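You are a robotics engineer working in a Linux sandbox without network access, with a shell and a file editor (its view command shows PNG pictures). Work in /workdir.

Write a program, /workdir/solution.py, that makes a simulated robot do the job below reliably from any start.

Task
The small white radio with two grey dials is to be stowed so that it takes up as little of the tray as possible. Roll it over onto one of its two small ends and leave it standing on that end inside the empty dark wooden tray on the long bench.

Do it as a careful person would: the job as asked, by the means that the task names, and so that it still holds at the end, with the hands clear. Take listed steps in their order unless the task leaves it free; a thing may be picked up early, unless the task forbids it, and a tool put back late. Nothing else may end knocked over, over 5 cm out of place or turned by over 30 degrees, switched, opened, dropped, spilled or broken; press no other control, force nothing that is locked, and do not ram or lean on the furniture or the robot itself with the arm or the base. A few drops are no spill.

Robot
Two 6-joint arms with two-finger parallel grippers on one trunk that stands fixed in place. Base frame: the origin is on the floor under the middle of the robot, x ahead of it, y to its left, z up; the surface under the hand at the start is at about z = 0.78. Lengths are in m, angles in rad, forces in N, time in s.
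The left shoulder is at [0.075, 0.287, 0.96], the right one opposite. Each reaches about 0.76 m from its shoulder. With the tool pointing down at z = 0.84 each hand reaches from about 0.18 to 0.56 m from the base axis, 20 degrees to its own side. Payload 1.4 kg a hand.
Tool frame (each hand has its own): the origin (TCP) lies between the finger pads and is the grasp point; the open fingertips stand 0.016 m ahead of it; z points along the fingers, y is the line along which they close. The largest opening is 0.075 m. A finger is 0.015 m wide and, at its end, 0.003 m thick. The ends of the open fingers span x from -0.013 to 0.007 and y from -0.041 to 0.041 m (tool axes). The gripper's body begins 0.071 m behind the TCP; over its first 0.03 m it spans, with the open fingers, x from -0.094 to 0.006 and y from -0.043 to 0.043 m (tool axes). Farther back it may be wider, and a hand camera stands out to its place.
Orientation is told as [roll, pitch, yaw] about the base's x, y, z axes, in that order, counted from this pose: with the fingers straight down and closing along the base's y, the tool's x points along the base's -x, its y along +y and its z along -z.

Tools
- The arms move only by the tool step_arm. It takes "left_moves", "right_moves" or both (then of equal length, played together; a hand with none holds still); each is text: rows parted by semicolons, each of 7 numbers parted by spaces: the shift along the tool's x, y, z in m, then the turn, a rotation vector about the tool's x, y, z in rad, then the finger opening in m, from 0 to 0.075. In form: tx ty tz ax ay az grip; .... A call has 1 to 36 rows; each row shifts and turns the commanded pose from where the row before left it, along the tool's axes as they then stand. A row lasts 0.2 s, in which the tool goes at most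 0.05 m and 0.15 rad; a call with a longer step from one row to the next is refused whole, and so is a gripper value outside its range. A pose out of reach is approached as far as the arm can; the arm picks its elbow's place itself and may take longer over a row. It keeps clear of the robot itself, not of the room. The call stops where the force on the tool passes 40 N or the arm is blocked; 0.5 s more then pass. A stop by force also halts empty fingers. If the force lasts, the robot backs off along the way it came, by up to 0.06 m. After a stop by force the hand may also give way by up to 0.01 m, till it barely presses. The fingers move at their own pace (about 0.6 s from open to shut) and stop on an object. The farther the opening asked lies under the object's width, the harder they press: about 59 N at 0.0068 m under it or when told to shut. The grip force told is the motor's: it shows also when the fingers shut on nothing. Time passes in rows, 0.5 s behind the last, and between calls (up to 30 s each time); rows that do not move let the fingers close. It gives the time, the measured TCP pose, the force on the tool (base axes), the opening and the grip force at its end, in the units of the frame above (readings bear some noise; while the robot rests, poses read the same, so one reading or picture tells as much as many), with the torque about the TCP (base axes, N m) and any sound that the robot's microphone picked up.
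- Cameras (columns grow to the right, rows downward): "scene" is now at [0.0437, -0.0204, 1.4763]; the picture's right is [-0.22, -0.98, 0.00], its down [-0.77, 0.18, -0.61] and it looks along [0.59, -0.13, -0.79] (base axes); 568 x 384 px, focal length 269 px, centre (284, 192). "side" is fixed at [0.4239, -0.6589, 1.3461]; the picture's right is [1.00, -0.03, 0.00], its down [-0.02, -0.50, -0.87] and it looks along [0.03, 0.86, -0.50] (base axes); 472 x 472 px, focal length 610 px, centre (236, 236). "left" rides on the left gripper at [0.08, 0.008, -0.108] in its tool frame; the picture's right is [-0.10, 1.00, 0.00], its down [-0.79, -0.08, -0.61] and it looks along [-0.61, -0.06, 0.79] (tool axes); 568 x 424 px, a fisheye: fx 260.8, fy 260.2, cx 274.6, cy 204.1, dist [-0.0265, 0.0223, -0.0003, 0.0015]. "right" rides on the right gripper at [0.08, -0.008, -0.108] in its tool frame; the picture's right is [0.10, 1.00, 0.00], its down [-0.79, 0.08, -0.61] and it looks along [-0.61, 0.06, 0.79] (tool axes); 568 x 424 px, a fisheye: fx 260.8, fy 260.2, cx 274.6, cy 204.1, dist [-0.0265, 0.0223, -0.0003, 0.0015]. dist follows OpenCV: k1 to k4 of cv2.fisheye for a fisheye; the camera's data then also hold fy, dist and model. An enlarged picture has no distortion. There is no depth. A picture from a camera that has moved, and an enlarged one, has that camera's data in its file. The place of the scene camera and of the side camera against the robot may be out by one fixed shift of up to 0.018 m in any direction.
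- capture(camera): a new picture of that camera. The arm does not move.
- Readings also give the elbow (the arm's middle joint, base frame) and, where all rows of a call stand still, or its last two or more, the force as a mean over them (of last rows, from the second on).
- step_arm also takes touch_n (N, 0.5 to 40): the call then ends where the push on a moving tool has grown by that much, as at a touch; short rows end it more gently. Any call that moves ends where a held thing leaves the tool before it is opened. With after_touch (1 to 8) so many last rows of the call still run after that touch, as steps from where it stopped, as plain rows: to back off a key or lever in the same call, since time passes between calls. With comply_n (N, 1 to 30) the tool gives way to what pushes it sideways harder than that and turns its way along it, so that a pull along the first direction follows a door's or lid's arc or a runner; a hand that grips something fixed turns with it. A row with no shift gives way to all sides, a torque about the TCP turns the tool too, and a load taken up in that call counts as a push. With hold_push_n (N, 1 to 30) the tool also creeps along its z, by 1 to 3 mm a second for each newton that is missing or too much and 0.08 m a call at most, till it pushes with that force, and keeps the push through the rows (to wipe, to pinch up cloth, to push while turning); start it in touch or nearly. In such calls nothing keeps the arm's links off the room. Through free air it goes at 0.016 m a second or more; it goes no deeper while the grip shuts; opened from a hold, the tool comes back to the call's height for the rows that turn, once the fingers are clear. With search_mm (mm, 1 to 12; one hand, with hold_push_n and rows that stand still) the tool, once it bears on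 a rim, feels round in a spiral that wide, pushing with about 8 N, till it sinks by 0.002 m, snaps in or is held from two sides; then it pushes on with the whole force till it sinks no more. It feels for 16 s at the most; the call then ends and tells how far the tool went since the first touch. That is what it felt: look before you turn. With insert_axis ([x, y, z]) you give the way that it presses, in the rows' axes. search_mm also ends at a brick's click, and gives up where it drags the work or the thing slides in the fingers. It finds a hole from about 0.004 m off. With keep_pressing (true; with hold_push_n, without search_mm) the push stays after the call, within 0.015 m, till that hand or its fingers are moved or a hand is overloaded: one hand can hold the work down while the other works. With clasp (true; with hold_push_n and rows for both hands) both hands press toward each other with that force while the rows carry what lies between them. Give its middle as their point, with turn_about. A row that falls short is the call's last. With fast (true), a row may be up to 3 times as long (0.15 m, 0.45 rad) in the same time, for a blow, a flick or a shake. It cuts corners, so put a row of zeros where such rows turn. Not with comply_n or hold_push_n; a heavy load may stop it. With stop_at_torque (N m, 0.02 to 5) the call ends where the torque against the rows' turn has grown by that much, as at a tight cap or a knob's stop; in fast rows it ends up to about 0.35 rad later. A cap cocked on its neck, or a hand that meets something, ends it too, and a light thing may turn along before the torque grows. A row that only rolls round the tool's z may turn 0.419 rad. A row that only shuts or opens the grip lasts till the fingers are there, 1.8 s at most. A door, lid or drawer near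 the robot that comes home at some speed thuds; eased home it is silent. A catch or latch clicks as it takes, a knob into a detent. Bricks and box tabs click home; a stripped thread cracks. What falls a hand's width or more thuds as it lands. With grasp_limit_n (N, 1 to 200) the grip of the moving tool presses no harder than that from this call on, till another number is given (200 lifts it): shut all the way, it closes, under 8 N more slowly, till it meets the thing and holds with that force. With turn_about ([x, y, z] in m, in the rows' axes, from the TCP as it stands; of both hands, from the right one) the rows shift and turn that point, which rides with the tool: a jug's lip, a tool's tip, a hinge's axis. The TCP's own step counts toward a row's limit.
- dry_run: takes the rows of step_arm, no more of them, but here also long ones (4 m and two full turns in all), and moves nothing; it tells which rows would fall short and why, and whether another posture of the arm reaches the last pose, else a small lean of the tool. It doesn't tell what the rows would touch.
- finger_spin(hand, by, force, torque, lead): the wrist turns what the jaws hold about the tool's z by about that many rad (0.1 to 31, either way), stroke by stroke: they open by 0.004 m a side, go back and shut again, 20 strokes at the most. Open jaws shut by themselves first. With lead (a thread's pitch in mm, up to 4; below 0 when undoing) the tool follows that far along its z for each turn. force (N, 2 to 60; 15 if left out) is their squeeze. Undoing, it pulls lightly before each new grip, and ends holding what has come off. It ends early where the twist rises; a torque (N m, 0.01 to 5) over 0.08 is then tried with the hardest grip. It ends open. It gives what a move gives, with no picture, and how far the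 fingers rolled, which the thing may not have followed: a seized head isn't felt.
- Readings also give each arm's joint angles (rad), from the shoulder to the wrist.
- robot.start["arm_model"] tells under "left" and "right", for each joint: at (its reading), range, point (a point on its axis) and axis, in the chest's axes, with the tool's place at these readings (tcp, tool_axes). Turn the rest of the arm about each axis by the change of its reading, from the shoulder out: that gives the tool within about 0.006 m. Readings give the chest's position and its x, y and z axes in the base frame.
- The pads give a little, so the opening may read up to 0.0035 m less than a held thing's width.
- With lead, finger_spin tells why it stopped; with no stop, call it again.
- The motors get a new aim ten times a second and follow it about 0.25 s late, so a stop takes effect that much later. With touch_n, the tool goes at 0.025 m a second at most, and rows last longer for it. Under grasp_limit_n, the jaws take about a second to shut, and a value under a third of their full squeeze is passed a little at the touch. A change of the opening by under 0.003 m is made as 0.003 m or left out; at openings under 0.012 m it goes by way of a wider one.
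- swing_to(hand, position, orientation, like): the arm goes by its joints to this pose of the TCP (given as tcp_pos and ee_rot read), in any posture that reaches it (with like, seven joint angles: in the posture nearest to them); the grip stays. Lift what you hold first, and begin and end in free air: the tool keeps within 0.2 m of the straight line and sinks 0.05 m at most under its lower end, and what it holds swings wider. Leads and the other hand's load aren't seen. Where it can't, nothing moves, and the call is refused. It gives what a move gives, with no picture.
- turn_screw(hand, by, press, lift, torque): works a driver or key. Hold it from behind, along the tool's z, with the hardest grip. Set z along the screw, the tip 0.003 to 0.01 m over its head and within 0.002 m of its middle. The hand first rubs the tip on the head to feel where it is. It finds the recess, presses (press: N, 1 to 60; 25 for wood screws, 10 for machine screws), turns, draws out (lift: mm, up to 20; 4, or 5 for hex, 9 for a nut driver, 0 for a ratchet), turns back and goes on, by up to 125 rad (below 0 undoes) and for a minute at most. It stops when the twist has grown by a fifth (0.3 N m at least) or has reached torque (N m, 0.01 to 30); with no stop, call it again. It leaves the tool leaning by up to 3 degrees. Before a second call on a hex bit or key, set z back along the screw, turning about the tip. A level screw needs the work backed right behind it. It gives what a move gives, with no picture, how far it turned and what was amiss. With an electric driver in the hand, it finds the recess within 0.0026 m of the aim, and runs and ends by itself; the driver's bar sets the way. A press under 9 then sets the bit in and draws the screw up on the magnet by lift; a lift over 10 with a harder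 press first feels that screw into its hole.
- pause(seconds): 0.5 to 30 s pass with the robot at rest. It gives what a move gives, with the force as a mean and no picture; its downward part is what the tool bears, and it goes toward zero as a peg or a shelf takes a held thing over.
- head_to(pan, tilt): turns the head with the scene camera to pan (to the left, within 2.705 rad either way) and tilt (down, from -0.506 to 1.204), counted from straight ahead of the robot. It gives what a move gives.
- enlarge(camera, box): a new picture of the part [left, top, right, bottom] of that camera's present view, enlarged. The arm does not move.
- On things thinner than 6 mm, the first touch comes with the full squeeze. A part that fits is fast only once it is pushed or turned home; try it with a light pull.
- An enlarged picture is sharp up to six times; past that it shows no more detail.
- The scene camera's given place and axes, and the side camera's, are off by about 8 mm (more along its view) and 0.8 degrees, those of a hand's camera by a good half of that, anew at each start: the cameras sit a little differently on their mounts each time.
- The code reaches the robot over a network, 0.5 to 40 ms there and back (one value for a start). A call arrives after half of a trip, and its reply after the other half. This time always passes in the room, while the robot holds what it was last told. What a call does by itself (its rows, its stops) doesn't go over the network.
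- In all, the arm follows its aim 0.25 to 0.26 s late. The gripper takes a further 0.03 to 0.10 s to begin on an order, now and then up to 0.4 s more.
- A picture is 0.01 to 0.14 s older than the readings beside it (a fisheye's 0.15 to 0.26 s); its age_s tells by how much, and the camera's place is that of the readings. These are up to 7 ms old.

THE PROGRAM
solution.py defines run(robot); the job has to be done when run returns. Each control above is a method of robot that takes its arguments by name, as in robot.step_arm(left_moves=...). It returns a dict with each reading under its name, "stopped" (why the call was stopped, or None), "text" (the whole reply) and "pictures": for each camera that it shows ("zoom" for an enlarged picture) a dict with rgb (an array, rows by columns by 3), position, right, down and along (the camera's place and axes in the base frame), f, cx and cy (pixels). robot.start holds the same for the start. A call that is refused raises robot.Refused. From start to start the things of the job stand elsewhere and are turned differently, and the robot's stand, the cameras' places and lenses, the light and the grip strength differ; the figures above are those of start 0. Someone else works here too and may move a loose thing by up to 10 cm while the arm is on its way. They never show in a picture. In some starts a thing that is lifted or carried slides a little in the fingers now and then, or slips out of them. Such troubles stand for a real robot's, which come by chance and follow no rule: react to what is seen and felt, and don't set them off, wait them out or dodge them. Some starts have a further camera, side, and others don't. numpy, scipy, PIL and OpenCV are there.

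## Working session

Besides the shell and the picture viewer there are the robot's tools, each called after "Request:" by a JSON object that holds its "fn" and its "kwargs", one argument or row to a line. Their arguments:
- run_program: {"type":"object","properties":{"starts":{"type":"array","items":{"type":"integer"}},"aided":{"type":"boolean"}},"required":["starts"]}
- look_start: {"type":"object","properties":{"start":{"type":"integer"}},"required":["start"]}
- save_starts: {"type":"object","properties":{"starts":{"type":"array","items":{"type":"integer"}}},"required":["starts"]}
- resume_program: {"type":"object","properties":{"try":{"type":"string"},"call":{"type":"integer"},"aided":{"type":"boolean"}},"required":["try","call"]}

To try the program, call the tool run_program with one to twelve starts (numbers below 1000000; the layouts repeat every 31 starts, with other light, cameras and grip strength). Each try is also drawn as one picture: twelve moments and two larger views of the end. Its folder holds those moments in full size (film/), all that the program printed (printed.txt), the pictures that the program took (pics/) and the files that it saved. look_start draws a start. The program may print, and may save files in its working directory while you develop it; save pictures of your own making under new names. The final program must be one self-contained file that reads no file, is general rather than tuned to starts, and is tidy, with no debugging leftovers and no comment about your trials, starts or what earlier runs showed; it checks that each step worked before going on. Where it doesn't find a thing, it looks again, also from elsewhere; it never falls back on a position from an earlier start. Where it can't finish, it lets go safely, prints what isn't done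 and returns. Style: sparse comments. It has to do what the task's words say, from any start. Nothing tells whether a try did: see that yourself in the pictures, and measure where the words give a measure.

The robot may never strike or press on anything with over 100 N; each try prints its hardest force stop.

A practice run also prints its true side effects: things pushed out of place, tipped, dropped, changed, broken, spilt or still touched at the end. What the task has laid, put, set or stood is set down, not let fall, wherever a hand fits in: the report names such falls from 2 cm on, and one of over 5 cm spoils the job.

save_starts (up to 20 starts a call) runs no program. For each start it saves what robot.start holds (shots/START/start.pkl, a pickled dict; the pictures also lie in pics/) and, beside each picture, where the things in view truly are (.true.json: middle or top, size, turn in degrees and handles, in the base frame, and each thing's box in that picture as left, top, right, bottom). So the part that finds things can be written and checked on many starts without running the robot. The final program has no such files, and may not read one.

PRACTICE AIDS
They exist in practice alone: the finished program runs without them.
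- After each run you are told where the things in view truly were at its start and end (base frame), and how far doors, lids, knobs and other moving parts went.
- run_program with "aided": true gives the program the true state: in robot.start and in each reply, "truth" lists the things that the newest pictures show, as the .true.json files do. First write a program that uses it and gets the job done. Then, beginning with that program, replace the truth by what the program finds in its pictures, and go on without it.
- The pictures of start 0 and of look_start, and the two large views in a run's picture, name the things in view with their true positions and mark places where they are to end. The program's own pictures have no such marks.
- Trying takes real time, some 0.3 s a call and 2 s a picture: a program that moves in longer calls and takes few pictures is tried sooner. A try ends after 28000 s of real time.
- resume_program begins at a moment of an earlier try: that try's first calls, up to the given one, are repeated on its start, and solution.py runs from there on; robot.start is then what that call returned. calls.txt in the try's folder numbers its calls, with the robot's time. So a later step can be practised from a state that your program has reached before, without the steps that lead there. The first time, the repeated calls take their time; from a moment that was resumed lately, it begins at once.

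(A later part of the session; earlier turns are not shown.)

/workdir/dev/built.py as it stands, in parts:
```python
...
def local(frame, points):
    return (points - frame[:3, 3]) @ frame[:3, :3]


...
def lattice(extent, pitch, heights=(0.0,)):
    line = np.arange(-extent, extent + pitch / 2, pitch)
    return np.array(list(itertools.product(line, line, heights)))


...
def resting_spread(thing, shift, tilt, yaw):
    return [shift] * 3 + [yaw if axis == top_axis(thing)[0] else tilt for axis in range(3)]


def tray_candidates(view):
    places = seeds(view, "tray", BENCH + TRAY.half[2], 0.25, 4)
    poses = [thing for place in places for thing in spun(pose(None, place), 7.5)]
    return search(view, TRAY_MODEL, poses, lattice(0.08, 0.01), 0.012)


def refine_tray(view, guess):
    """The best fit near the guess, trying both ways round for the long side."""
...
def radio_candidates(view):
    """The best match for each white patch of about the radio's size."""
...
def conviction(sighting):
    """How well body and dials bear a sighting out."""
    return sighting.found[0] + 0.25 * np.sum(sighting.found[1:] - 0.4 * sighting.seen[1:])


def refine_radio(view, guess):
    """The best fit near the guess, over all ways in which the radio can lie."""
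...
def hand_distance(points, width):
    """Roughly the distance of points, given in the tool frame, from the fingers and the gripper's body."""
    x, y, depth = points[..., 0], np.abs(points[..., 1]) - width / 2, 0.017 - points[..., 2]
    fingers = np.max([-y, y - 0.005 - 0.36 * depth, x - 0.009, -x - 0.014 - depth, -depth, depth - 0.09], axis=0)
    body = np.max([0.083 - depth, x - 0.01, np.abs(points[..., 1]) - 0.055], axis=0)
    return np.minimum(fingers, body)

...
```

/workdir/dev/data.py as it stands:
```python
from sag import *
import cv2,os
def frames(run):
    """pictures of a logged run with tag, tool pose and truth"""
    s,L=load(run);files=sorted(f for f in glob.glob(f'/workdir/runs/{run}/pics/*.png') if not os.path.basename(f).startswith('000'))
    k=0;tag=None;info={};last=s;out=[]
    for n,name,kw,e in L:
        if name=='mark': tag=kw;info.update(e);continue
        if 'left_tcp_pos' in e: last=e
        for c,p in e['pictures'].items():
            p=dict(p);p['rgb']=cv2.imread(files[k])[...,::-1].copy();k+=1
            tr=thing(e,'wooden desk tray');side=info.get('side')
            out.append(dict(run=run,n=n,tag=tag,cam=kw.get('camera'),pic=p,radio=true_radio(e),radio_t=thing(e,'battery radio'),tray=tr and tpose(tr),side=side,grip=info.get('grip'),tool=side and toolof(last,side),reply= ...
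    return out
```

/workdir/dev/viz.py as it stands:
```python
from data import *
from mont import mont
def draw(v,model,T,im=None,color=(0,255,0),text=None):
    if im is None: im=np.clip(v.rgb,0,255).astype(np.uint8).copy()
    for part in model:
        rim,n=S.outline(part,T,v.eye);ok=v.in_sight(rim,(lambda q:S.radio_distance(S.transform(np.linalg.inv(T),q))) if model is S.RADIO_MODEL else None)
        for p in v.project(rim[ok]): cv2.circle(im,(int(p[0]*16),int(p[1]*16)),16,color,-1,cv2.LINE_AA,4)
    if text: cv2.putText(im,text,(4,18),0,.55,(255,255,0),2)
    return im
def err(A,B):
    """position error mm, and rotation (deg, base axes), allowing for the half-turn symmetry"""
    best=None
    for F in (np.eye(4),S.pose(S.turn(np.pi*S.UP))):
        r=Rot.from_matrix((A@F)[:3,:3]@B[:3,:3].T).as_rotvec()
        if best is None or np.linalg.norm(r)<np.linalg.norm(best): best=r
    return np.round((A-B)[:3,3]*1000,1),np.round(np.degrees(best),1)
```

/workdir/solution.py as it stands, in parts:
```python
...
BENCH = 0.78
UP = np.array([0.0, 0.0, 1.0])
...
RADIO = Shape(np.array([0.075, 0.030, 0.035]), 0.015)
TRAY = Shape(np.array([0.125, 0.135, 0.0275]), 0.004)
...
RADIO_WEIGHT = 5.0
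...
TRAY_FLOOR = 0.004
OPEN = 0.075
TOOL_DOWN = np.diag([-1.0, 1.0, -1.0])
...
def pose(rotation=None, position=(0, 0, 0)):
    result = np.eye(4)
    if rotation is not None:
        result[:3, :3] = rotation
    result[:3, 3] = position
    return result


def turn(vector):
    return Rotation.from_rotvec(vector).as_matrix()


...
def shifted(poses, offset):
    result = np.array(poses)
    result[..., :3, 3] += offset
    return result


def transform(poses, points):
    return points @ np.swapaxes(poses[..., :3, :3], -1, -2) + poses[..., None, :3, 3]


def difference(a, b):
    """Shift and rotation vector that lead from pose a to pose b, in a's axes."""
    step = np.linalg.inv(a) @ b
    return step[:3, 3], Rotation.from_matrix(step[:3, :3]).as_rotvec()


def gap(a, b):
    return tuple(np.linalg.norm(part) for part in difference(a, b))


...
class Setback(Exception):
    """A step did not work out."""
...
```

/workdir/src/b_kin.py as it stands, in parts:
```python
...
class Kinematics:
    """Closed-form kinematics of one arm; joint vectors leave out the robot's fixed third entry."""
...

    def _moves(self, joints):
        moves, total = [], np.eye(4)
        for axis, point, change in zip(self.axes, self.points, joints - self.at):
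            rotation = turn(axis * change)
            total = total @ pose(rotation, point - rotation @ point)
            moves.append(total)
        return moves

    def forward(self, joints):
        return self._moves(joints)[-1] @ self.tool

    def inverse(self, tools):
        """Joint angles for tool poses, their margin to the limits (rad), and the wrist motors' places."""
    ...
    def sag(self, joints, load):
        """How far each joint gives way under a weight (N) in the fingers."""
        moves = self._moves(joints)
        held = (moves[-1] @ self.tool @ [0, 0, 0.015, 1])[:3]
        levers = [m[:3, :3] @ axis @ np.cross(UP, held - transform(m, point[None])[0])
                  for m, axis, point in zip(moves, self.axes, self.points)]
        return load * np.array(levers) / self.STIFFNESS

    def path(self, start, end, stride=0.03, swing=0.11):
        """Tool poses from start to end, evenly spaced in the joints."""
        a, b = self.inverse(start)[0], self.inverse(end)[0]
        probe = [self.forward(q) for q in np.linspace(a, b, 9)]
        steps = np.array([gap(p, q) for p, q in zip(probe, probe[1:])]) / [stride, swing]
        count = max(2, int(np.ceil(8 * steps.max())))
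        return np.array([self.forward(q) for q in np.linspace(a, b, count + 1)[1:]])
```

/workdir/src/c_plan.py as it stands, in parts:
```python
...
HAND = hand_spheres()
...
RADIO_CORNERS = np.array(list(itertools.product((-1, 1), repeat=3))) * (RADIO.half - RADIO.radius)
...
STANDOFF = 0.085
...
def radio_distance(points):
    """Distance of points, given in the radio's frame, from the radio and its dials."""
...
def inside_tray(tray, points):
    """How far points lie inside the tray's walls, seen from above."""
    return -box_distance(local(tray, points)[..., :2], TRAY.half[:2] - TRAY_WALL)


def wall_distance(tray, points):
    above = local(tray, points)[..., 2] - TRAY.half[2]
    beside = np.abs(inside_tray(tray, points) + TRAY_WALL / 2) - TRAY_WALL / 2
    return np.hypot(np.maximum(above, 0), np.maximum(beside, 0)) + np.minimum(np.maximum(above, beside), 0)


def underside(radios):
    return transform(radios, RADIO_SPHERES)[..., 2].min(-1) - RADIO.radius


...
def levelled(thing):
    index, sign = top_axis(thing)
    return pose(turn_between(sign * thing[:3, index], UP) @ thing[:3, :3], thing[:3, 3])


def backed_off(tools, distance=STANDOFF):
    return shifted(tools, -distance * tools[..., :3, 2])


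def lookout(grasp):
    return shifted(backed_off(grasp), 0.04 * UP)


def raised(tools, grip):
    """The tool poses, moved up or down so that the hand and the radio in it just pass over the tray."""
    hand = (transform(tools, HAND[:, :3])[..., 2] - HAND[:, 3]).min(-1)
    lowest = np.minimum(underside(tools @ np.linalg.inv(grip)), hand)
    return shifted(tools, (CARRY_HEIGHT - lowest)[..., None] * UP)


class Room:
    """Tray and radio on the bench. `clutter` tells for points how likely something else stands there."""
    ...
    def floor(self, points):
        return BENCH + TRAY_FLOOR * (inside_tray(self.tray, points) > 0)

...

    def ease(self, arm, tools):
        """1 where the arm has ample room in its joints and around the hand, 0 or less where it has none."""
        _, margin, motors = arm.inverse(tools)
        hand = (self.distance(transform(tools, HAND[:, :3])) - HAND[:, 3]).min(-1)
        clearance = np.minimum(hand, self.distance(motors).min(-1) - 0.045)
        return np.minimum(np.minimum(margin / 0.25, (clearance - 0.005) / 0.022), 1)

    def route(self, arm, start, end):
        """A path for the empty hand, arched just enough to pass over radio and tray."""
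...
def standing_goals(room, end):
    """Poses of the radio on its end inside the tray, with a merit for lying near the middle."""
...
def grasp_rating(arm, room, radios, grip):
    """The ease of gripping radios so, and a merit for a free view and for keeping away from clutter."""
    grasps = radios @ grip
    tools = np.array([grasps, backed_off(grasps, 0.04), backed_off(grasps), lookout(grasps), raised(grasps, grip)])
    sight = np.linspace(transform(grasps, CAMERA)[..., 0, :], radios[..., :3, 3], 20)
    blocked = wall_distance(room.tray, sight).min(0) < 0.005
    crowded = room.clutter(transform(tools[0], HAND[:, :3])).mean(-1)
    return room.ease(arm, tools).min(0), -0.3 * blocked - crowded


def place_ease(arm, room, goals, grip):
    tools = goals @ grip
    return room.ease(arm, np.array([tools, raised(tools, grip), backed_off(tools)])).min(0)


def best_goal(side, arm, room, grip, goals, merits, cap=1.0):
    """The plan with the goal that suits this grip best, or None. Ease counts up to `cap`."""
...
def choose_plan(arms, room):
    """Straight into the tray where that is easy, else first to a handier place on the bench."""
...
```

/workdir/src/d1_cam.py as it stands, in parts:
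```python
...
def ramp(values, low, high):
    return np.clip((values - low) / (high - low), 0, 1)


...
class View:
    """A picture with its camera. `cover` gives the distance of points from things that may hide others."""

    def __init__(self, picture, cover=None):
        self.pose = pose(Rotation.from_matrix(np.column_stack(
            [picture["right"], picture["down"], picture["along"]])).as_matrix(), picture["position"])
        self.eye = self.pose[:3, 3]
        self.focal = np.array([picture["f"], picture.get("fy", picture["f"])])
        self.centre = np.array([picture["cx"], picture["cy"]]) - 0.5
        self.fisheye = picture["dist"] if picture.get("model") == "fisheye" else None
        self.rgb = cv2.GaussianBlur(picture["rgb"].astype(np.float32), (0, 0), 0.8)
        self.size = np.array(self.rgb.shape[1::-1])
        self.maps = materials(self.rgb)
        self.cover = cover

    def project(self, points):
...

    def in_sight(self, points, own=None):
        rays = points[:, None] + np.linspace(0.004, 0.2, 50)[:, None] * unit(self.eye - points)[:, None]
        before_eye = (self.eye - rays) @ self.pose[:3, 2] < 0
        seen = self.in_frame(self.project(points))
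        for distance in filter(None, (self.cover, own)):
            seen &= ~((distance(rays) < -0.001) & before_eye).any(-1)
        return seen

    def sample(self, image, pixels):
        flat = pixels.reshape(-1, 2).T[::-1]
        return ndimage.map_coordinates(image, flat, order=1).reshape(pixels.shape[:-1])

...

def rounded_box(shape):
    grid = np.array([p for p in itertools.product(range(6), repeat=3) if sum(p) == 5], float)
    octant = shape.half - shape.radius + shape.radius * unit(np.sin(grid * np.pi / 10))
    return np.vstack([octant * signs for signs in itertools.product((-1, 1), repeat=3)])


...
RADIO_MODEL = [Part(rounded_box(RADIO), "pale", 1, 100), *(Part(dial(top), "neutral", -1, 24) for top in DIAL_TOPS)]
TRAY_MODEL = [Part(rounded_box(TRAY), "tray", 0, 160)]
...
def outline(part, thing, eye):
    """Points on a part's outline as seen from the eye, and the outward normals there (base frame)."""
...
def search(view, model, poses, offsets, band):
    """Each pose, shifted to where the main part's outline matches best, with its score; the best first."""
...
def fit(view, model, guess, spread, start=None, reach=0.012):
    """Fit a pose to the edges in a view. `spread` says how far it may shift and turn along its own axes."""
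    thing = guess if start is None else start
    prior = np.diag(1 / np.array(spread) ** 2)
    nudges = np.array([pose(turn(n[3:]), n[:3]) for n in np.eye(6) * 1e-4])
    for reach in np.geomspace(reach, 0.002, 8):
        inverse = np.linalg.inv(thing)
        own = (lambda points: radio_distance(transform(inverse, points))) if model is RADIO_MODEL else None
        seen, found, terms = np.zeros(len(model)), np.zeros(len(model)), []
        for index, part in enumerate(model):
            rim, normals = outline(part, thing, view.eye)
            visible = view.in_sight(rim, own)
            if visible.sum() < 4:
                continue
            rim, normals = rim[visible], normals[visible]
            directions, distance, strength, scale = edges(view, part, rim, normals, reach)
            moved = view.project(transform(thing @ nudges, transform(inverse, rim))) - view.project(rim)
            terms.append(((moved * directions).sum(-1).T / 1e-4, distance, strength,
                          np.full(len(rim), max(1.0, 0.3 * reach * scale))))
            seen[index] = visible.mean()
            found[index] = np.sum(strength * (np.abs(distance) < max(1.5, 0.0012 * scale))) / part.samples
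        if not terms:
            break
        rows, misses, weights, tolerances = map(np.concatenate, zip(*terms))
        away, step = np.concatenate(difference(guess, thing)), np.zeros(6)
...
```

```bash
cd /workdir; python - <<'EOF'
p='src/c_plan.py';s=open(p).read()
s=s.replace('''    def ease(self, arm, tools):
        """1 where the arm has ample room in its joints and around the hand, 0 or less where it has none."""
        _, margin, motors = arm.inverse(tools)
        hand = (self.distance(transform(tools, HAND[:, :3])) - HAND[:, 3]).min(-1)
        clearance = np.minimum(hand, self.distance(motors).min(-1) - 0.045)
        return np.minimum(np.minimum(margin / 0.25, (clearance - 0.005) / 0.022), 1)
''','''    def ease(self, arm, tools, slack=0.0):
        """1 where the arm has ample room in its joints and around the hand, 0 or less where it has none.

        `slack` (rad) is for poses that need not be met exactly."""
        _, margin, motors = arm.inverse(tools)
        hand = (self.distance(transform(tools, HAND[:, :3])) - HAND[:, 3]).min(-1)
        clearance = np.minimum(hand, self.distance(motors).min(-1) - 0.045)
        return np.minimum(np.minimum((margin + slack) / 0.2, (clearance - 0.005) / 0.02), 1)
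''')
s=s.replace('''    tools = np.array([grasps, backed_off(grasps, 0.04), backed_off(grasps), lookout(grasps), raised(grasps, grip)])
''','''    close = room.ease(arm, np.array([grasps, backed_off(grasps, 0.04)]))
    far = room.ease(arm, np.array([backed_off(grasps), lookout(grasps), raised(grasps, grip)]), slack=0.15)
''').replace("crowded = room.clutter(transform(tools[0], HAND[:, :3])).mean(-1)","crowded = room.clutter(transform(grasps, HAND[:, :3])).mean(-1)").replace("return room.ease(arm, tools).min(0), -0.3 * blocked - crowded","return np.minimum(close.min(0), far.min(0)), -0.3 * blocked - crowded")
open(p,'w').write(s)
EOF
cat > src/e_motion.py <<'EOF'


# ---------------------------------------------------------------- moving

def straight(start, end, stride=0.02, swing=0.08):
    shift, spin = difference(start, end)
    count = max(1, int(np.ceil(max(np.linalg.norm(shift) / stride, np.linalg.norm(spin) / swing))))
    return np.array([start @ pose(turn(spin * t), shift * t) for t in np.arange(1, count + 1) / count])


class Hand:
    """One arm. `tool` is the pose read, `target` the pose wanted, `aim` the pose commanded to get it."""

    def __init__(self, robot, side):
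        self.robot, self.side = robot, side
        self.arm = Kinematics(robot.start["arm_model"][side], np.array(robot.start["chest position"]))
        self.opening = OPEN
        self.load = 0.0
        self.trim = np.zeros(6)
        self.read(robot.start)
        self.aim = self.target = self.tool
        self.aim_known = True

    def read(self, reply):
        rotation = Rotation.from_euler("xyz", reply[self.side + "_ee_rot"]).as_matrix() @ TOOL_DOWN
        self.tool = pose(rotation, reply[self.side + "_tcp_pos"])
        self.width = reply[self.side + "_gripper_width"]

    @property
    def holding(self):
        return self.opening < OPEN and self.width > 2 * RADIO.half[1] - 0.012

    def move(self, path, load=None, trim=None):
        """Run through the poses, while the allowances for load and friction pass over to the given ones."""
        joints, margins, _ = self.arm.inverse(path)
        if margins.min() < -0.3:
            raise Setback(f"the {self.side} arm cannot reach that far")
        loads = np.linspace(self.load, self.load if load is None else load, len(path) + 1)[1:]
        trims = np.linspace(self.trim, np.zeros(6) if trim is None else trim, len(path) + 1)[1:]
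        aims = []
        for q, weight, extra in zip(joints, loads, trims):
            aim = self.arm.forward(q - self.arm.sag(q, weight) + extra)
            aims.extend(straight(aims[-1] if aims else self.aim, aim, 0.048, 0.145))
        self.target, self.load, self.trim = self.arm.forward(joints[-1]), loads[-1], trims[-1]
        for first in range(0, len(aims), 36):
            self._send(aims[first:first + 36])

    def _send(self, aims):
        rows = [np.concatenate([*difference(a, b), [self.opening]]) for a, b in zip([self.aim, *aims], aims)]
        text = ";".join(" ".join(f"{value:.6f}" for value in row) for row in rows)
        reply = self.robot.step_arm(**{self.side + "_moves": text})
        self.read(reply)
        self.aim = aims[-1]
        if reply["stopped"]:
            self.load, self.trim = self.load * self.holding, np.zeros(6)
            joints = self.arm.inverse(self.tool)[0]
            self.target, self.aim = self.tool, self.arm.forward(joints - self.arm.sag(joints, self.load))
            self.aim_known = False
            raise Setback(f"the {self.side} arm stopped: {reply['stopped']}")

    def go(self, target, stride=0.02, **allowances):
        self.move(straight(self.target, target, stride), **allowances)

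    def go_toward(self, target, stride=0.02):
        """Go as much of the way as the arm can reach."""
        path = straight(self.target, target, stride)
        path = path[np.cumprod(self.arm.inverse(path)[1] > -0.1, dtype=bool)]
        if len(path):
            self.move(path)

    def settle(self, tries=2):
        """Take out what friction leaves between the reading and the target."""
        for _ in range(tries):
            distance, twist = gap(self.tool, self.target)
            if distance < 0.003 and twist < 0.02:
                break
            error = self.arm.inverse(self.target)[0] - self.arm.inverse(self.tool)[0]
            self.move(self.target[None], trim=np.clip(self.trim + 0.8 * error, -0.04, 0.04))

    def fingers(self, opening):
        self.opening = opening
        self._send([self.aim] * 3)

    def park(self, room=None, turned_out=0.55):
        """Go up and to the side, out of the scene camera's way."""
        yaw = np.copysign(turned_out, self.arm.base[1])
        rest = pose(turn(yaw * UP) @ TOOL_DOWN, turn(yaw * UP) @ [0.24, 0, 1.01] + self.arm.base * [1, 1, 0])
        self.move(room.route(self.arm, self.target, rest) if room else self.arm.path(self.target, rest))
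        if not self.aim_known:
            self.read(self.robot.swing_to(hand=self.side, position=rest[:3, 3].tolist(), orientation=[0, 0, yaw]))
            self.aim, self.aim_known = rest, True

    def look(self, *covers):
        """The hand camera's view, in which the fingers and the given things hide what is behind them."""
        tool, width = self.tool, self.width
        picture = self.robot.capture(camera=self.side)["pictures"][self.side]
        return View(picture, lambda points: hand_distance(local(tool, points), width), *covers)
EOF
python - <<'EOF'
p='/workdir/src/b_kin.py';s=open(p).read()
s=s.replace('''    def _moves(self, joints):
        moves, total = [], np.eye(4)
        for axis, point, change in zip(self.axes, self.points, joints - self.at):''','''    def _moves(self, joints):
        moves, total = [], np.eye(4)
        for axis, point, change in zip(self.axes, self.points, np.clip(joints, *self.limits.T) - self.at):''')
s=s.replace("def path(self, start, end, stride=0.03, swing=0.11):","def path(self, start, end, stride=0.04, swing=0.13):")
open(p,'w').write(s)
p='/workdir/src/d1_cam.py';s=open(p).read()
s=s.replace('''`cover` gives the distance of points from things that may hide others."""

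    def __init__(self, picture, cover=None):''','''Each cover gives the distance of points from a thing that hides others."""

    def __init__(self, picture, *covers):''').replace("self.cover = cover","self.covers = list(covers)")
s=s.replace("def in_sight(self, points, own=None):","def in_sight(self, points, *covers):").replace("for distance in filter(None, (self.cover, own)):","for distance in (*self.covers, *covers):")
s=s.replace('''        inverse = np.linalg.inv(thing)
        own = (lambda points: radio_distance(transform(inverse, points))) if model is RADIO_MODEL else None
''','''        own = [radio_cover(thing)] if model is RADIO_MODEL else []
''').replace("view.in_sight(rim, own)","view.in_sight(rim, *own)").replace("transform(thing @ nudges, transform(inverse, rim))","transform(thing @ nudges, local(thing, rim))")
s=s.replace('''def rounded_box(''','''def radio_cover(radio, margin=0.0):
    return lambda points: radio_distance(local(radio, points)) - margin


def tray_cover(tray, margin=0.003):
    return lambda points: wall_distance(tray, points) - margin


def rounded_box(''')
open(p,'w').write(s)
p='/workdir/dev/viz.py';s=open(p).read()
s=s.replace("ok=v.in_sight(rim,(lambda q:S.radio_distance(S.transform(np.linalg.inv(T),q))) if model is S.RADIO_MODEL else None)","ok=v.in_sight(rim,*([S.radio_cover(T)] if model is S.RADIO_MODEL else []))")
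open(p,'w').write(s)
EOF
cat > src/f_survey.py <<'EOF'


# ---------------------------------------------------------------- surveying

HEAD_POSES = [(0.0, 0.98), (-0.5, 0.9), (0.5, 0.9), (0.0, 1.2), (0.0, 0.7)]


def enlarged(robot, camera, view, centre, size):
    half = view.focal[0] * size / np.linalg.norm(centre - view.eye) * np.array([1.4, 1.0])
    half = np.minimum(half, view.size / 2 - 1)
    middle = np.clip(view.project(centre), half, view.size - half)
    box = [int(value) for value in (*(middle - half), *(middle + half))]
    return View(robot.enlarge(camera=camera, box=box)["pictures"]["zoom"], *view.covers)


def find_tray(view):
    fits = [refine_tray(view, guess) for _, guess in tray_candidates(view)[:3]]
    best = max(fits, key=lambda sighting: sighting.found[0], default=None)
    return best.pose if best and best.found[0] > 0.5 else None


def find_radio(robot, camera, view):
    for _, guess in radio_candidates(view)[:4]:
        sighting = refine_radio(enlarged(robot, camera, view, guess[:3, 3], 0.14), guess)
        if conviction(sighting) > 0.7:
            return sighting.pose
    return None


def clutter_map(view, tray, radio):
    """A function that tells for low points whether something other than tray or radio lies under them."""
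    bare = view.maps["wood"].copy()
    for model, thing in ((TRAY_MODEL, tray), (RADIO_MODEL, radio)):
        for part in model:
            rim, normals = outline(part, thing, view.eye)
            cv2.fillConvexPoly(bare, view.project(rim + 0.015 * normals).astype(np.int32), 1.0)
    bare = cv2.blur(bare, (5, 5))

    def clutter(points):
        feet = points * [1, 1, 0] + (tray[2, 3] - TRAY.half[2]) * UP
        return (1 - view.sample(bare, view.project(feet))) * ramp(points[..., 2] - BENCH, 0.1, 0.05)

    return clutter


def viewpoints(robot, hands):
    for turned_out in (0.55, 1.0):
        for hand in hands.values():
            if turned_out != 0.55:
                hand.park(turned_out=turned_out)
        for pan, tilt in HEAD_POSES:
            robot.head_to(pan=pan, tilt=tilt)
            yield "scene", View(robot.capture(camera="scene")["pictures"]["scene"])
    for hand in hands.values():
        hand.park(turned_out=0.0)
        yield hand.side, hand.look()
        hand.park()


def survey(robot, hands):
    """Find tray and radio, from one viewpoint after another."""
    tray = None
    for camera, view in viewpoints(robot, hands):
        seen = find_tray(view)
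        tray = tray if seen is None else seen
        if tray is None:
            continue
        view.covers.append(tray_cover(tray))
        radio = find_radio(robot, camera, view)
        if radio is None:
            continue
        # The tray stands on the bench, which shows by how much the camera's height is out.
        lift = (BENCH + TRAY.half[2] - tray[2, 3]) * UP
        room = Room(levelled(shifted(tray, lift)), shifted(radio, lift), clutter_map(view, tray, radio))
        resting = levelled(room.radio)
        drop = underside(resting) - room.floor(resting[:3, 3])
        if abs(drop) < 0.02 and gap(resting, room.radio)[1] < 0.1:
            room.radio = shifted(resting, -drop * UP)
        return room
    raise Setback("the tray is not to be seen" if tray is None else "the radio is not to be seen")


def stands_in(tray, radio, lean=0.1, height=0.005):
    """Whether the radio is upright on one end, on the tray's floor and within its walls."""
    relative = np.linalg.inv(tray) @ radio
    return (abs(relative[2, 0]) > np.cos(lean)
            and abs(underside(relative) + TRAY.half[2] - TRAY_FLOOR) < height
            and inside_tray(tray, transform(radio, RADIO_CORNERS)).min() > RADIO.radius - 0.005)
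EOF
cat > src/g_job.py <<'EOF'


# ---------------------------------------------------------------- handling

class Transfer:
    """Takes the radio and sets it down as planned.

    The arm's readings are off by an amount that depends on its posture: `bias` leads from the room's frame
    to the frame of the readings, as last seen by the hand's camera."""

    def __init__(self, hand, room, plan):
        self.hand, self.room, self.plan = hand, room, plan
        self.grip, self.goal = plan.grip, plan.goal
        self.bias = np.eye(4)
        self.into_tray = inside_tray(room.tray, plan.goal[:3, 3]) > 0

    def carry_out(self):
        self.approach()
        self.take()
        if self.into_tray:
            self.stand_in_tray()
        else:
            self.carry()
            self.touch_down()
        self.room.radio = self.goal

    def approach(self):
        hand, grasp = self.hand, self.room.radio @ self.grip
        hand.move(self.room.route(hand.arm, hand.target, lookout(grasp)))
        self.sight_radio(0.045)
        for distance, stride in ((STANDOFF, 0.02), (0.04, 0.015), (0.0, 0.01)):
            hand.go(self.bias @ backed_off(grasp, distance), stride)
            hand.settle()
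            if gap(hand.tool, hand.target)[0] > 0.015:
                raise Setback("something is in the hand's way")
            self.sight_radio(0.015)

    def sight_radio(self, tolerance):
        """Update the bias from the radio on the bench, unless it has been moved."""
        radio = self.room.radio
        expected = self.bias @ radio
        view = self.hand.look(tray_cover(self.bias @ self.room.tray))
        if view.in_sight(outline(RADIO_MODEL[0], expected, view.eye)[0]).mean() < 0.3:
            return
        offsets = lattice(tolerance, tolerance / 7, np.linspace(-0.5, 0.5, 5) * tolerance)
        start = search(view, RADIO_MODEL, [expected], offsets, 0.005)[0][1]
        sighting = fit(view, RADIO_MODEL, radio, resting_spread(radio, 0.02, 0.035, 0.035), start)
        if sighting.found[0] < 0.45 * sighting.seen[0] or gap(expected, sighting.pose)[0] > tolerance:
            raise Setback("the radio is no longer where it was")
        self.bias = sighting.pose @ np.linalg.inv(radio)

    def take(self):
        hand, grasp = self.hand, self.room.radio @ self.grip
        hand.fingers(0.0)
        if abs(hand.width - 2 * RADIO.half @ np.abs(self.grip[:3, 1])) > 0.006:
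            raise Setback("the fingers did not close on the radio's sides")
        hand.go(shifted(hand.target, 0.006 * UP), 0.002, load=RADIO_WEIGHT)
        hand.go(self.bias @ raised(grasp, self.grip))
        hand.settle()
        self.sight_grip(hand.look())
        self.bias = pose(None, (self.bias @ grasp - grasp)[:3, 3] * [1, 1, 0])

    def sight_grip(self, view):
        """Update the grip from where the radio now sits between the fingers."""
        tool = self.hand.tool
        if not self.hand.holding:
            raise Setback("the radio has slipped out of the fingers")
        held = tool @ np.linalg.inv(self.grip)
        closing = np.abs(self.grip[:3, 1]) > 0.7
        spread = [*np.where(closing, 0.004, 0.02), *np.where(closing, 0.08, 0.02)]
        sighting = fit(view, RADIO_MODEL, held, spread)
        if sighting.found[0] < 0.8 * sighting.seen[0]:
            pivoted = [tool @ pose(turn([0, swing, 0])) @ np.linalg.inv(self.grip) for swing in np.arange(-0.8, 0.9, 0.1)]
            slides = lattice(0.036, 0.004) @ tool[:3, [0, 2, 1]].T
            for _, start in search(view, RADIO_MODEL, pivoted, slides, 0.003)[:4]:
                other = fit(view, RADIO_MODEL, start, spread)
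                sighting = other if other.found[0] > sighting.found[0] + 0.1 else sighting
        if sighting.found[0] > 0.35:
            self.grip = np.linalg.inv(sighting.pose) @ tool

    def carry(self):
        """Lift the radio above the tray's rim and bring it over its goal, rolling it on the way."""
        hand = self.hand
        if raised(hand.target, self.grip)[2, 3] > hand.target[2, 3] + 0.02:
            hand.go(raised(hand.target, self.grip), load=RADIO_WEIGHT)
        over = raised(self.bias @ self.goal @ self.grip, self.grip)
        hand.move(raised(hand.arm.path(hand.target, over, 0.03, 0.11), self.grip))

    def sight_tray(self):
        """Look at grip and tray and update the bias. Tells whether the goal can stay as it is."""
        hand, room = self.hand, self.room
        view = hand.look()
        self.sight_grip(view)
        view.covers.append(radio_cover(hand.tool @ np.linalg.inv(self.grip), 0.003))
        expected = self.bias @ room.tray
        sighting = None
        for extent in (0.04, 0.13):
            start = search(view, TRAY_MODEL, [expected], lattice(extent, 0.007, (-0.015, 0, 0.015)), 0.008)[0][1]
            other = fit(view, TRAY_MODEL, start, resting_spread(start, 0.03, 0.08, 0.1), reach=0.02)
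            if other.found[0] > max(0.25, 0.75 * other.seen[0]):
                sighting = other
                break
        if sighting is None:
            raise Setback("the tray is not to be seen under the hand")
        moved = np.linalg.norm((sighting.pose - expected)[:2, 3]) > 0.04
        if moved:
            room.tray = levelled(pose(sighting.pose[:3, :3], [*sighting.pose[:2, 3], room.tray[2, 3]]))
        self.bias = sighting.pose @ np.linalg.inv(room.tray)
        if not moved and place_ease(hand.arm, room, self.goal, self.grip) > 0:
            return True
        end = np.sign(self.goal[2, 0])
        plan = best_goal(hand.side, hand.arm, room, self.grip, *standing_goals(room, end))
        if plan is None:
            raise Setback("the radio cannot be stood in the tray with this grip")
        self.goal = plan.goal
        return False

    def stand_in_tray(self):
        hand = self.hand
        for _ in range(5):
            self.carry()
            if not self.sight_tray():
                continue
            hand.go(shifted(self.bias @ self.goal @ self.grip, 0.02 * UP))
            hand.settle()
            if not self.sight_tray():
                continue
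            self.touch_down()
            if self.sight_tray() and stands_in(self.bias @ self.room.tray, hand.tool @ np.linalg.inv(self.grip)):
                return
        raise Setback("the radio would not come to stand upright in the tray")

    def touch_down(self):
        """Lower the radio to its goal and let the surface take its weight."""
        hand = self.hand
        hand.go(self.bias @ self.goal @ self.grip, 0.005)
        self.unload()

    def unload(self):
        hand, held = self.hand, np.linalg.inv(self.grip)
        hand.move(np.array([hand.target] * 5), load=0.0)
        for _ in range(2):
            hand.go(shifted(hand.target, (underside(hand.tool @ held) - underside(hand.target @ held)) * UP), 0.004)

    def put_back(self):
        """Lay the radio down where it was taken from."""
        grasp = self.room.radio @ self.plan.grip
        pivoted = grasp @ np.linalg.inv(self.grip)
        self.goal = shifted(pivoted, (underside(self.room.radio) - underside(pivoted)) * UP)
        self.bias = np.eye(4)
        self.carry()
        self.touch_down()

    def withdraw(self):
        hand = self.hand
        hand.load = 0.0
        hand.fingers(OPEN)
        hand.go_toward(backed_off(hand.target), 0.01)
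        hand.go_toward(shifted(hand.target, 0.03 * UP))
        hand.park(self.room)


def attempt(*steps):
    """Run the steps in turn; tells whether all of them worked."""
    try:
        for step in steps:
            step()
    except Setback as setback:
        print(f"Setback: {setback}.")
        return False
    return True


def run(robot):
    hands = {side: Hand(robot, side) for side in ("left", "right")}
    arms = {side: hand.arm for side, hand in hands.items()}
    try:
        for hand in hands.values():
            hand.park()
        for transfers_left in range(8, -1, -1):
            room = survey(robot, hands)
            if stands_in(room.tray, room.radio):
                print("Done: the radio stands on its end inside the tray.")
                return
            if not transfers_left:
                raise Setback("too many attempts have failed")
            plan = choose_plan(arms, room)
            transfer = Transfer(hands[plan.side], room, plan)
            if not attempt(transfer.carry_out) and transfer.hand.holding:
                attempt(transfer.put_back)
            attempt(transfer.withdraw) or attempt(transfer.withdraw)
    except (Setback, robot.Refused) as reason:
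        print(f"Not done: the radio is not standing in the tray, because {reason}.")
EOF
cat > dev/logwrap.py <<'EOF'


# ---- development wrapper
import pickle as _pickle, traceback as _tb
class _Log:
    def __init__(self, robot):
        self._r = robot; self.start = robot.start; self.Refused = robot.Refused; self.log = []; self.n = 0; self.last = robot.start
    def __getattr__(self, name):
        f = getattr(self._r, name)
        def call(**kw):
            r = f(**kw); self.n += 1
            e = {k: v for k, v in r.items() if k != 'pictures'}
            e['pictures'] = {c: {a: b for a, b in p.items() if a != 'rgb'} for c, p in r.get('pictures', {}).items()}
            self.log.append((self.n, name, kw, e)); self.last = r
            return r
        return call
    def mark(self, tag, **kw): self.log.append((self.n, 'mark', tag, kw))
def _wrap(cls, name):
    f = getattr(cls, name)
    def g(self, *a, **k):
        LOG.mark(name, side=self.hand.side, grip=self.grip, goal=self.goal, bias=self.bias, room_radio=self.room.radio, room_tray=self.room.tray, target=self.hand.target, ease=self.plan.ease)
        try: return f(self, *a, **k)
        except Setback as e: LOG.mark('setback', why=str(e)); raise
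        finally: LOG.mark('/' + name, grip=self.grip, goal=self.goal, bias=self.bias)
    setattr(cls, name, g)
for _n in [n for n in vars(Transfer) if not n.startswith('_') and n != 'carry_out' and callable(getattr(Transfer, n))]: _wrap(Transfer, _n)
_fit = fit
def fit(view, model, *a, **k):
    s = _fit(view, model, *a, **k)
    if view.fisheye is not None: LOG.mark('fit', model='radio' if model is RADIO_MODEL else 'tray', sighting=tuple(s))
    return s
_survey = survey
def survey(*a):
    LOG.mark('survey'); r = _survey(*a); LOG.mark('/survey', room_radio=r.radio, room_tray=r.tray); return r
_run = run
def run(robot):
    global LOG
    LOG = _Log(robot)
    try: _run(LOG)
    finally:
        s = {k: v for k, v in robot.start.items() if k != 'pictures'}
        s['pictures'] = {c: {a: b for a, b in p.items() if a != 'rgb'} for c, p in robot.start.get('pictures', {}).items()}
        _pickle.dump((s, LOG.log), open('log.pkl', 'wb'))
EOF
cat > build.sh <<'EOF'
#!/bin/bash
cd /workdir
if [ "$1" = final ]; then cat src/*.py > solution.py; else cat src/*.py dev/logwrap.py > solution.py; fi
python -m pyflakes solution.py 2>/dev/null; python -c "import ast;ast.parse(open('solution.py').read())"; wc -l solution.py
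EOF
chmod +x build.sh; ./build.sh; grep -n "np.cumprod" solution.py; python -c "
import numpy as np;print(np.cumprod(np.array([True,True,False,True]),dtype=bool))"
```

```text
1069 solution.py
715:        path = path[np.cumprod(self.arm.inverse(path)[1] > -0.1, dtype=bool)]
[ True  True False False]
```

Request:
{"fn": "run_program", "kwargs": {
  "starts": [6,7,8],
  "aided": true
}}

```text
start 6: the program ran to its end; ended at 53 s after 45 calls; force stops 0; side effects: none; picture: runs/008_start6/film.png
truly, at the start (base frame, m): battery radio middle [0.523, -0.153, 0.815], turned 153.0 degrees; wooden desk tray middle [0.446, 0.078, 0.807], turned 96.0 degrees; battery radio tuning dial middle [0.495, -0.135, 0.858], turned to 0.0 degrees (shut 0.0, open 270.0); battery radio volume dial middle [0.554, -0.165, 0.858], turned to 0.0 degrees (shut 0.0, open 240.0); taxi receipt middle [0.57, 0.38, 0.781], its own corners [[0.53, 0.412, 0.78], [0.525, 0.356, 0.78], [0.61, 0.348, 0.78], [0.615, 0.405, 0.78]], 100% lying open; visitor badge middle [0.56, -0.28, 0.78], turned -87.0 degrees; top bench drawer near the plant middle [0.488, 0.33, 0.64], slid to 0.0 (shut 0.0, open 0.39)
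truly, at the end (base frame, m): battery radio middle [0.514, -0.002, 0.859], turned -91.0 degrees; wooden desk tray middle [0.446, 0.077, 0.807], turned 96.0 degrees; postal scale tare key middle [0.552, -0.495, 0.81], slid to -0.0 (shut 0.0, open 0.002); taxi receipt middle [0.57, 0.38, 0.781], its own corners [[0.53, 0.412, 0.78], [0.525, 0.356, 0.78], [0.61, 0.348, 0.78], [0.615, 0.405, 0.78]], 100% lying open; visitor badge middle [0.56, -0.28, 0.78], turned -87.0 degrees; postal scale middle [0.63, -0.44, 0.799], turned -90.0 degrees; top bench drawer near the plant middle [0.488, 0.33, 0.64], slid to 0.0 (shut 0.0, open 0.39)
truly, parts that move: battery radio tuning dial turns from 0 (shut) to 270 (open) degrees: 0 at the start, 0 to 0 on the way, 0 at the end; battery radio volume dial turns from 0 (shut) to 240 (open) degrees: 0 at the start, 0 to 0 on the way, 0 at the end; top bench drawer near the plant slides from 0 (shut) to 390 (open) mm: 0 at the start, 0 to 0 on the way, 0 at the end; postal scale tare key slides from 0 (shut) to 2 (open) mm: -0 at the start, -0 to -0 on the way, -0 at the end; label printer print key slides from 0 (shut) to 2 (open) mm: -0 at the start, -0 to -0 on the way, -0 at the end
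Done: the radio stands on its end inside the tray.

start 7: the program ran to its end; ended at 130 s after 95 calls; force stops 0; side effects: none; picture: runs/008_start7/film.png
truly, at the start (base frame, m): battery radio middle [0.548, -0.125, 0.815], turned -46.0 degrees; wooden desk tray middle [0.4, 0.1, 0.807], turned 90.0 degrees; postal scale tare key middle [0.452, -0.545, 0.81], slid to -0.0 (shut 0.0, open 0.002); visitor badge middle [0.46, -0.33, 0.78], turned -87.0 degrees; battery radio volume dial middle [0.523, -0.103, 0.858], turned to -0.0 degrees (shut 0.0, open 240.0); postal scale middle [0.53, -0.49, 0.799], turned -90.0 degrees; taxi receipt middle [0.47, 0.33, 0.781], its own corners [[0.43, 0.362, 0.78], [0.425, 0.306, 0.78], [0.51, 0.298, 0.78], [0.515, 0.355, 0.78]], 100% lying open; battery radio tuning dial middle [0.569, -0.15, 0.858], turned to -0.0 degrees (shut 0.0, open 270.0)
truly, at the end (base frame, m): battery radio middle [0.397, 0.099, 0.859], turned 139.0 degrees; wooden desk tray middle [0.4, 0.1, 0.807], turned 90.0 degrees; postal scale tare key middle [0.452, -0.545, 0.81], slid to -0.0 (shut 0.0, open 0.002); visitor badge middle [0.46, -0.33, 0.78], turned -87.0 degrees; taxi receipt middle [0.47, 0.33, 0.781], its own corners [[0.43, 0.362, 0.78], [0.425, 0.306, 0.78], [0.51, 0.298, 0.78], [0.515, 0.355, 0.78]], 100% lying open; postal scale middle [0.53, -0.49, 0.799], turned -90.0 degrees; battery radio volume dial middle [0.409, 0.057, 0.892], turned to 0.0 degrees (shut 0.0, open 240.0); plant leaf middle [0.15, 0.831, 0.917], turned to -0.1 degrees (shut -40.0, open 40.0); battery radio tuning dial middle [0.409, 0.057, 0.826], turned to 0.0 degrees (shut 0.0, open 270.0)
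truly, parts that move: postal scale tare key slides from 0 (shut) to 2 (open) mm: -0 at the start, -0 to -0 on the way, -0 at the end; battery radio volume dial turns from 0 (shut) to 240 (open) degrees: -0 at the start, -0 to -0 on the way, 0 at the end; battery radio tuning dial turns from 0 (shut) to 270 (open) degrees: -0 at the start, -0 to -0 on the way, 0 at the end; plant leaf turns from -40 (shut) to 40 (open) degrees: -0.1 at the start, -0.1 to -0.1 on the way, -0.1 at the end; two-hole punch lever turns from 0 (shut) to 50 (open) degrees: -0 at the start, -0 to -0 on the way, -0 at the end; label printer print key slides from 0 (shut) to 2 (open) mm: -0 at the start, -0 to -0 on the way, -0 at the end; heavy stapler lever turns from 0 (shut) to 50 (open) degrees: -0 at the start, -0 to -0 on the way, -0 at the end; label printer lid turns from 0 (shut) to 95 (open) degrees: -0 at the start, -0 to -0 on the way, -0 at the end
Setback: the tray is not to be seen under the hand.
Done: the radio stands on its end inside the tray.

start 8: the program ran to its end; ended at 62 s after 49 calls; force stops 0; side effects: none; picture: runs/008_start8/film.png
truly, at the start (base frame, m): battery radio middle [0.518, -0.075, 0.815], turned 109.0 degrees; wooden desk tray middle [0.36, 0.172, 0.807], turned 172.0 degrees; postal scale tare key middle [0.502, -0.495, 0.81], slid to -0.0 (shut 0.0, open 0.002); battery radio tuning dial middle [0.51, -0.043, 0.858], turned to 0.0 degrees (shut 0.0, open 270.0); battery radio volume dial middle [0.532, -0.105, 0.858], turned to 0.0 degrees (shut 0.0, open 240.0); visitor badge middle [0.51, -0.28, 0.78], turned -87.0 degrees; postal scale middle [0.58, -0.44, 0.799], turned -90.0 degrees
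truly, at the end (base frame, m): battery radio middle [0.549, -0.082, 0.815], turned 112.0 degrees; wooden desk tray middle [0.36, 0.172, 0.807], turned 172.0 degrees; postal scale tare key middle [0.502, -0.495, 0.81], slid to -0.0 (shut 0.0, open 0.002); taxi receipt middle [0.52, 0.38, 0.781], its own corners [[0.48, 0.412, 0.78], [0.475, 0.356, 0.78], [0.56, 0.348, 0.78], [0.565, 0.405, 0.78]], 100% lying open; visitor badge middle [0.51, -0.28, 0.78], turned -87.0 degrees; postal scale middle [0.58, -0.44, 0.799], turned -90.0 degrees; top bench drawer near the plant middle [0.438, 0.33, 0.64], slid to 0.0 (shut 0.0, open 0.39)
truly, parts that move: postal scale tare key slides from 0 (shut) to 2 (open) mm: -0 at the start, -0 to -0 on the way, -0 at the end; battery radio tuning dial turns from 0 (shut) to 270 (open) degrees: 0 at the start, 0 to 0.1 on the way, 0.1 at the end; battery radio volume dial turns from 0 (shut) to 240 (open) degrees: 0 at the start, 0 to 0 on the way, 0 at the end; top bench drawer near the plant slides from 0 (shut) to 390 (open) mm: 0 at the start, 0 to 0 on the way, 0 at the end
Setback: the left arm stopped: stopped in row 5 (left hand): the held thing left the tool; the commanded pose is now the measured one.
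Setback: the left arm stopped: stopped in row 1 (left hand): the held thing left the tool; the commanded pose is now the measured one.
Not done: the radio is not standing in the tray, because neither hand can get a grip on the radio where it lies.
```

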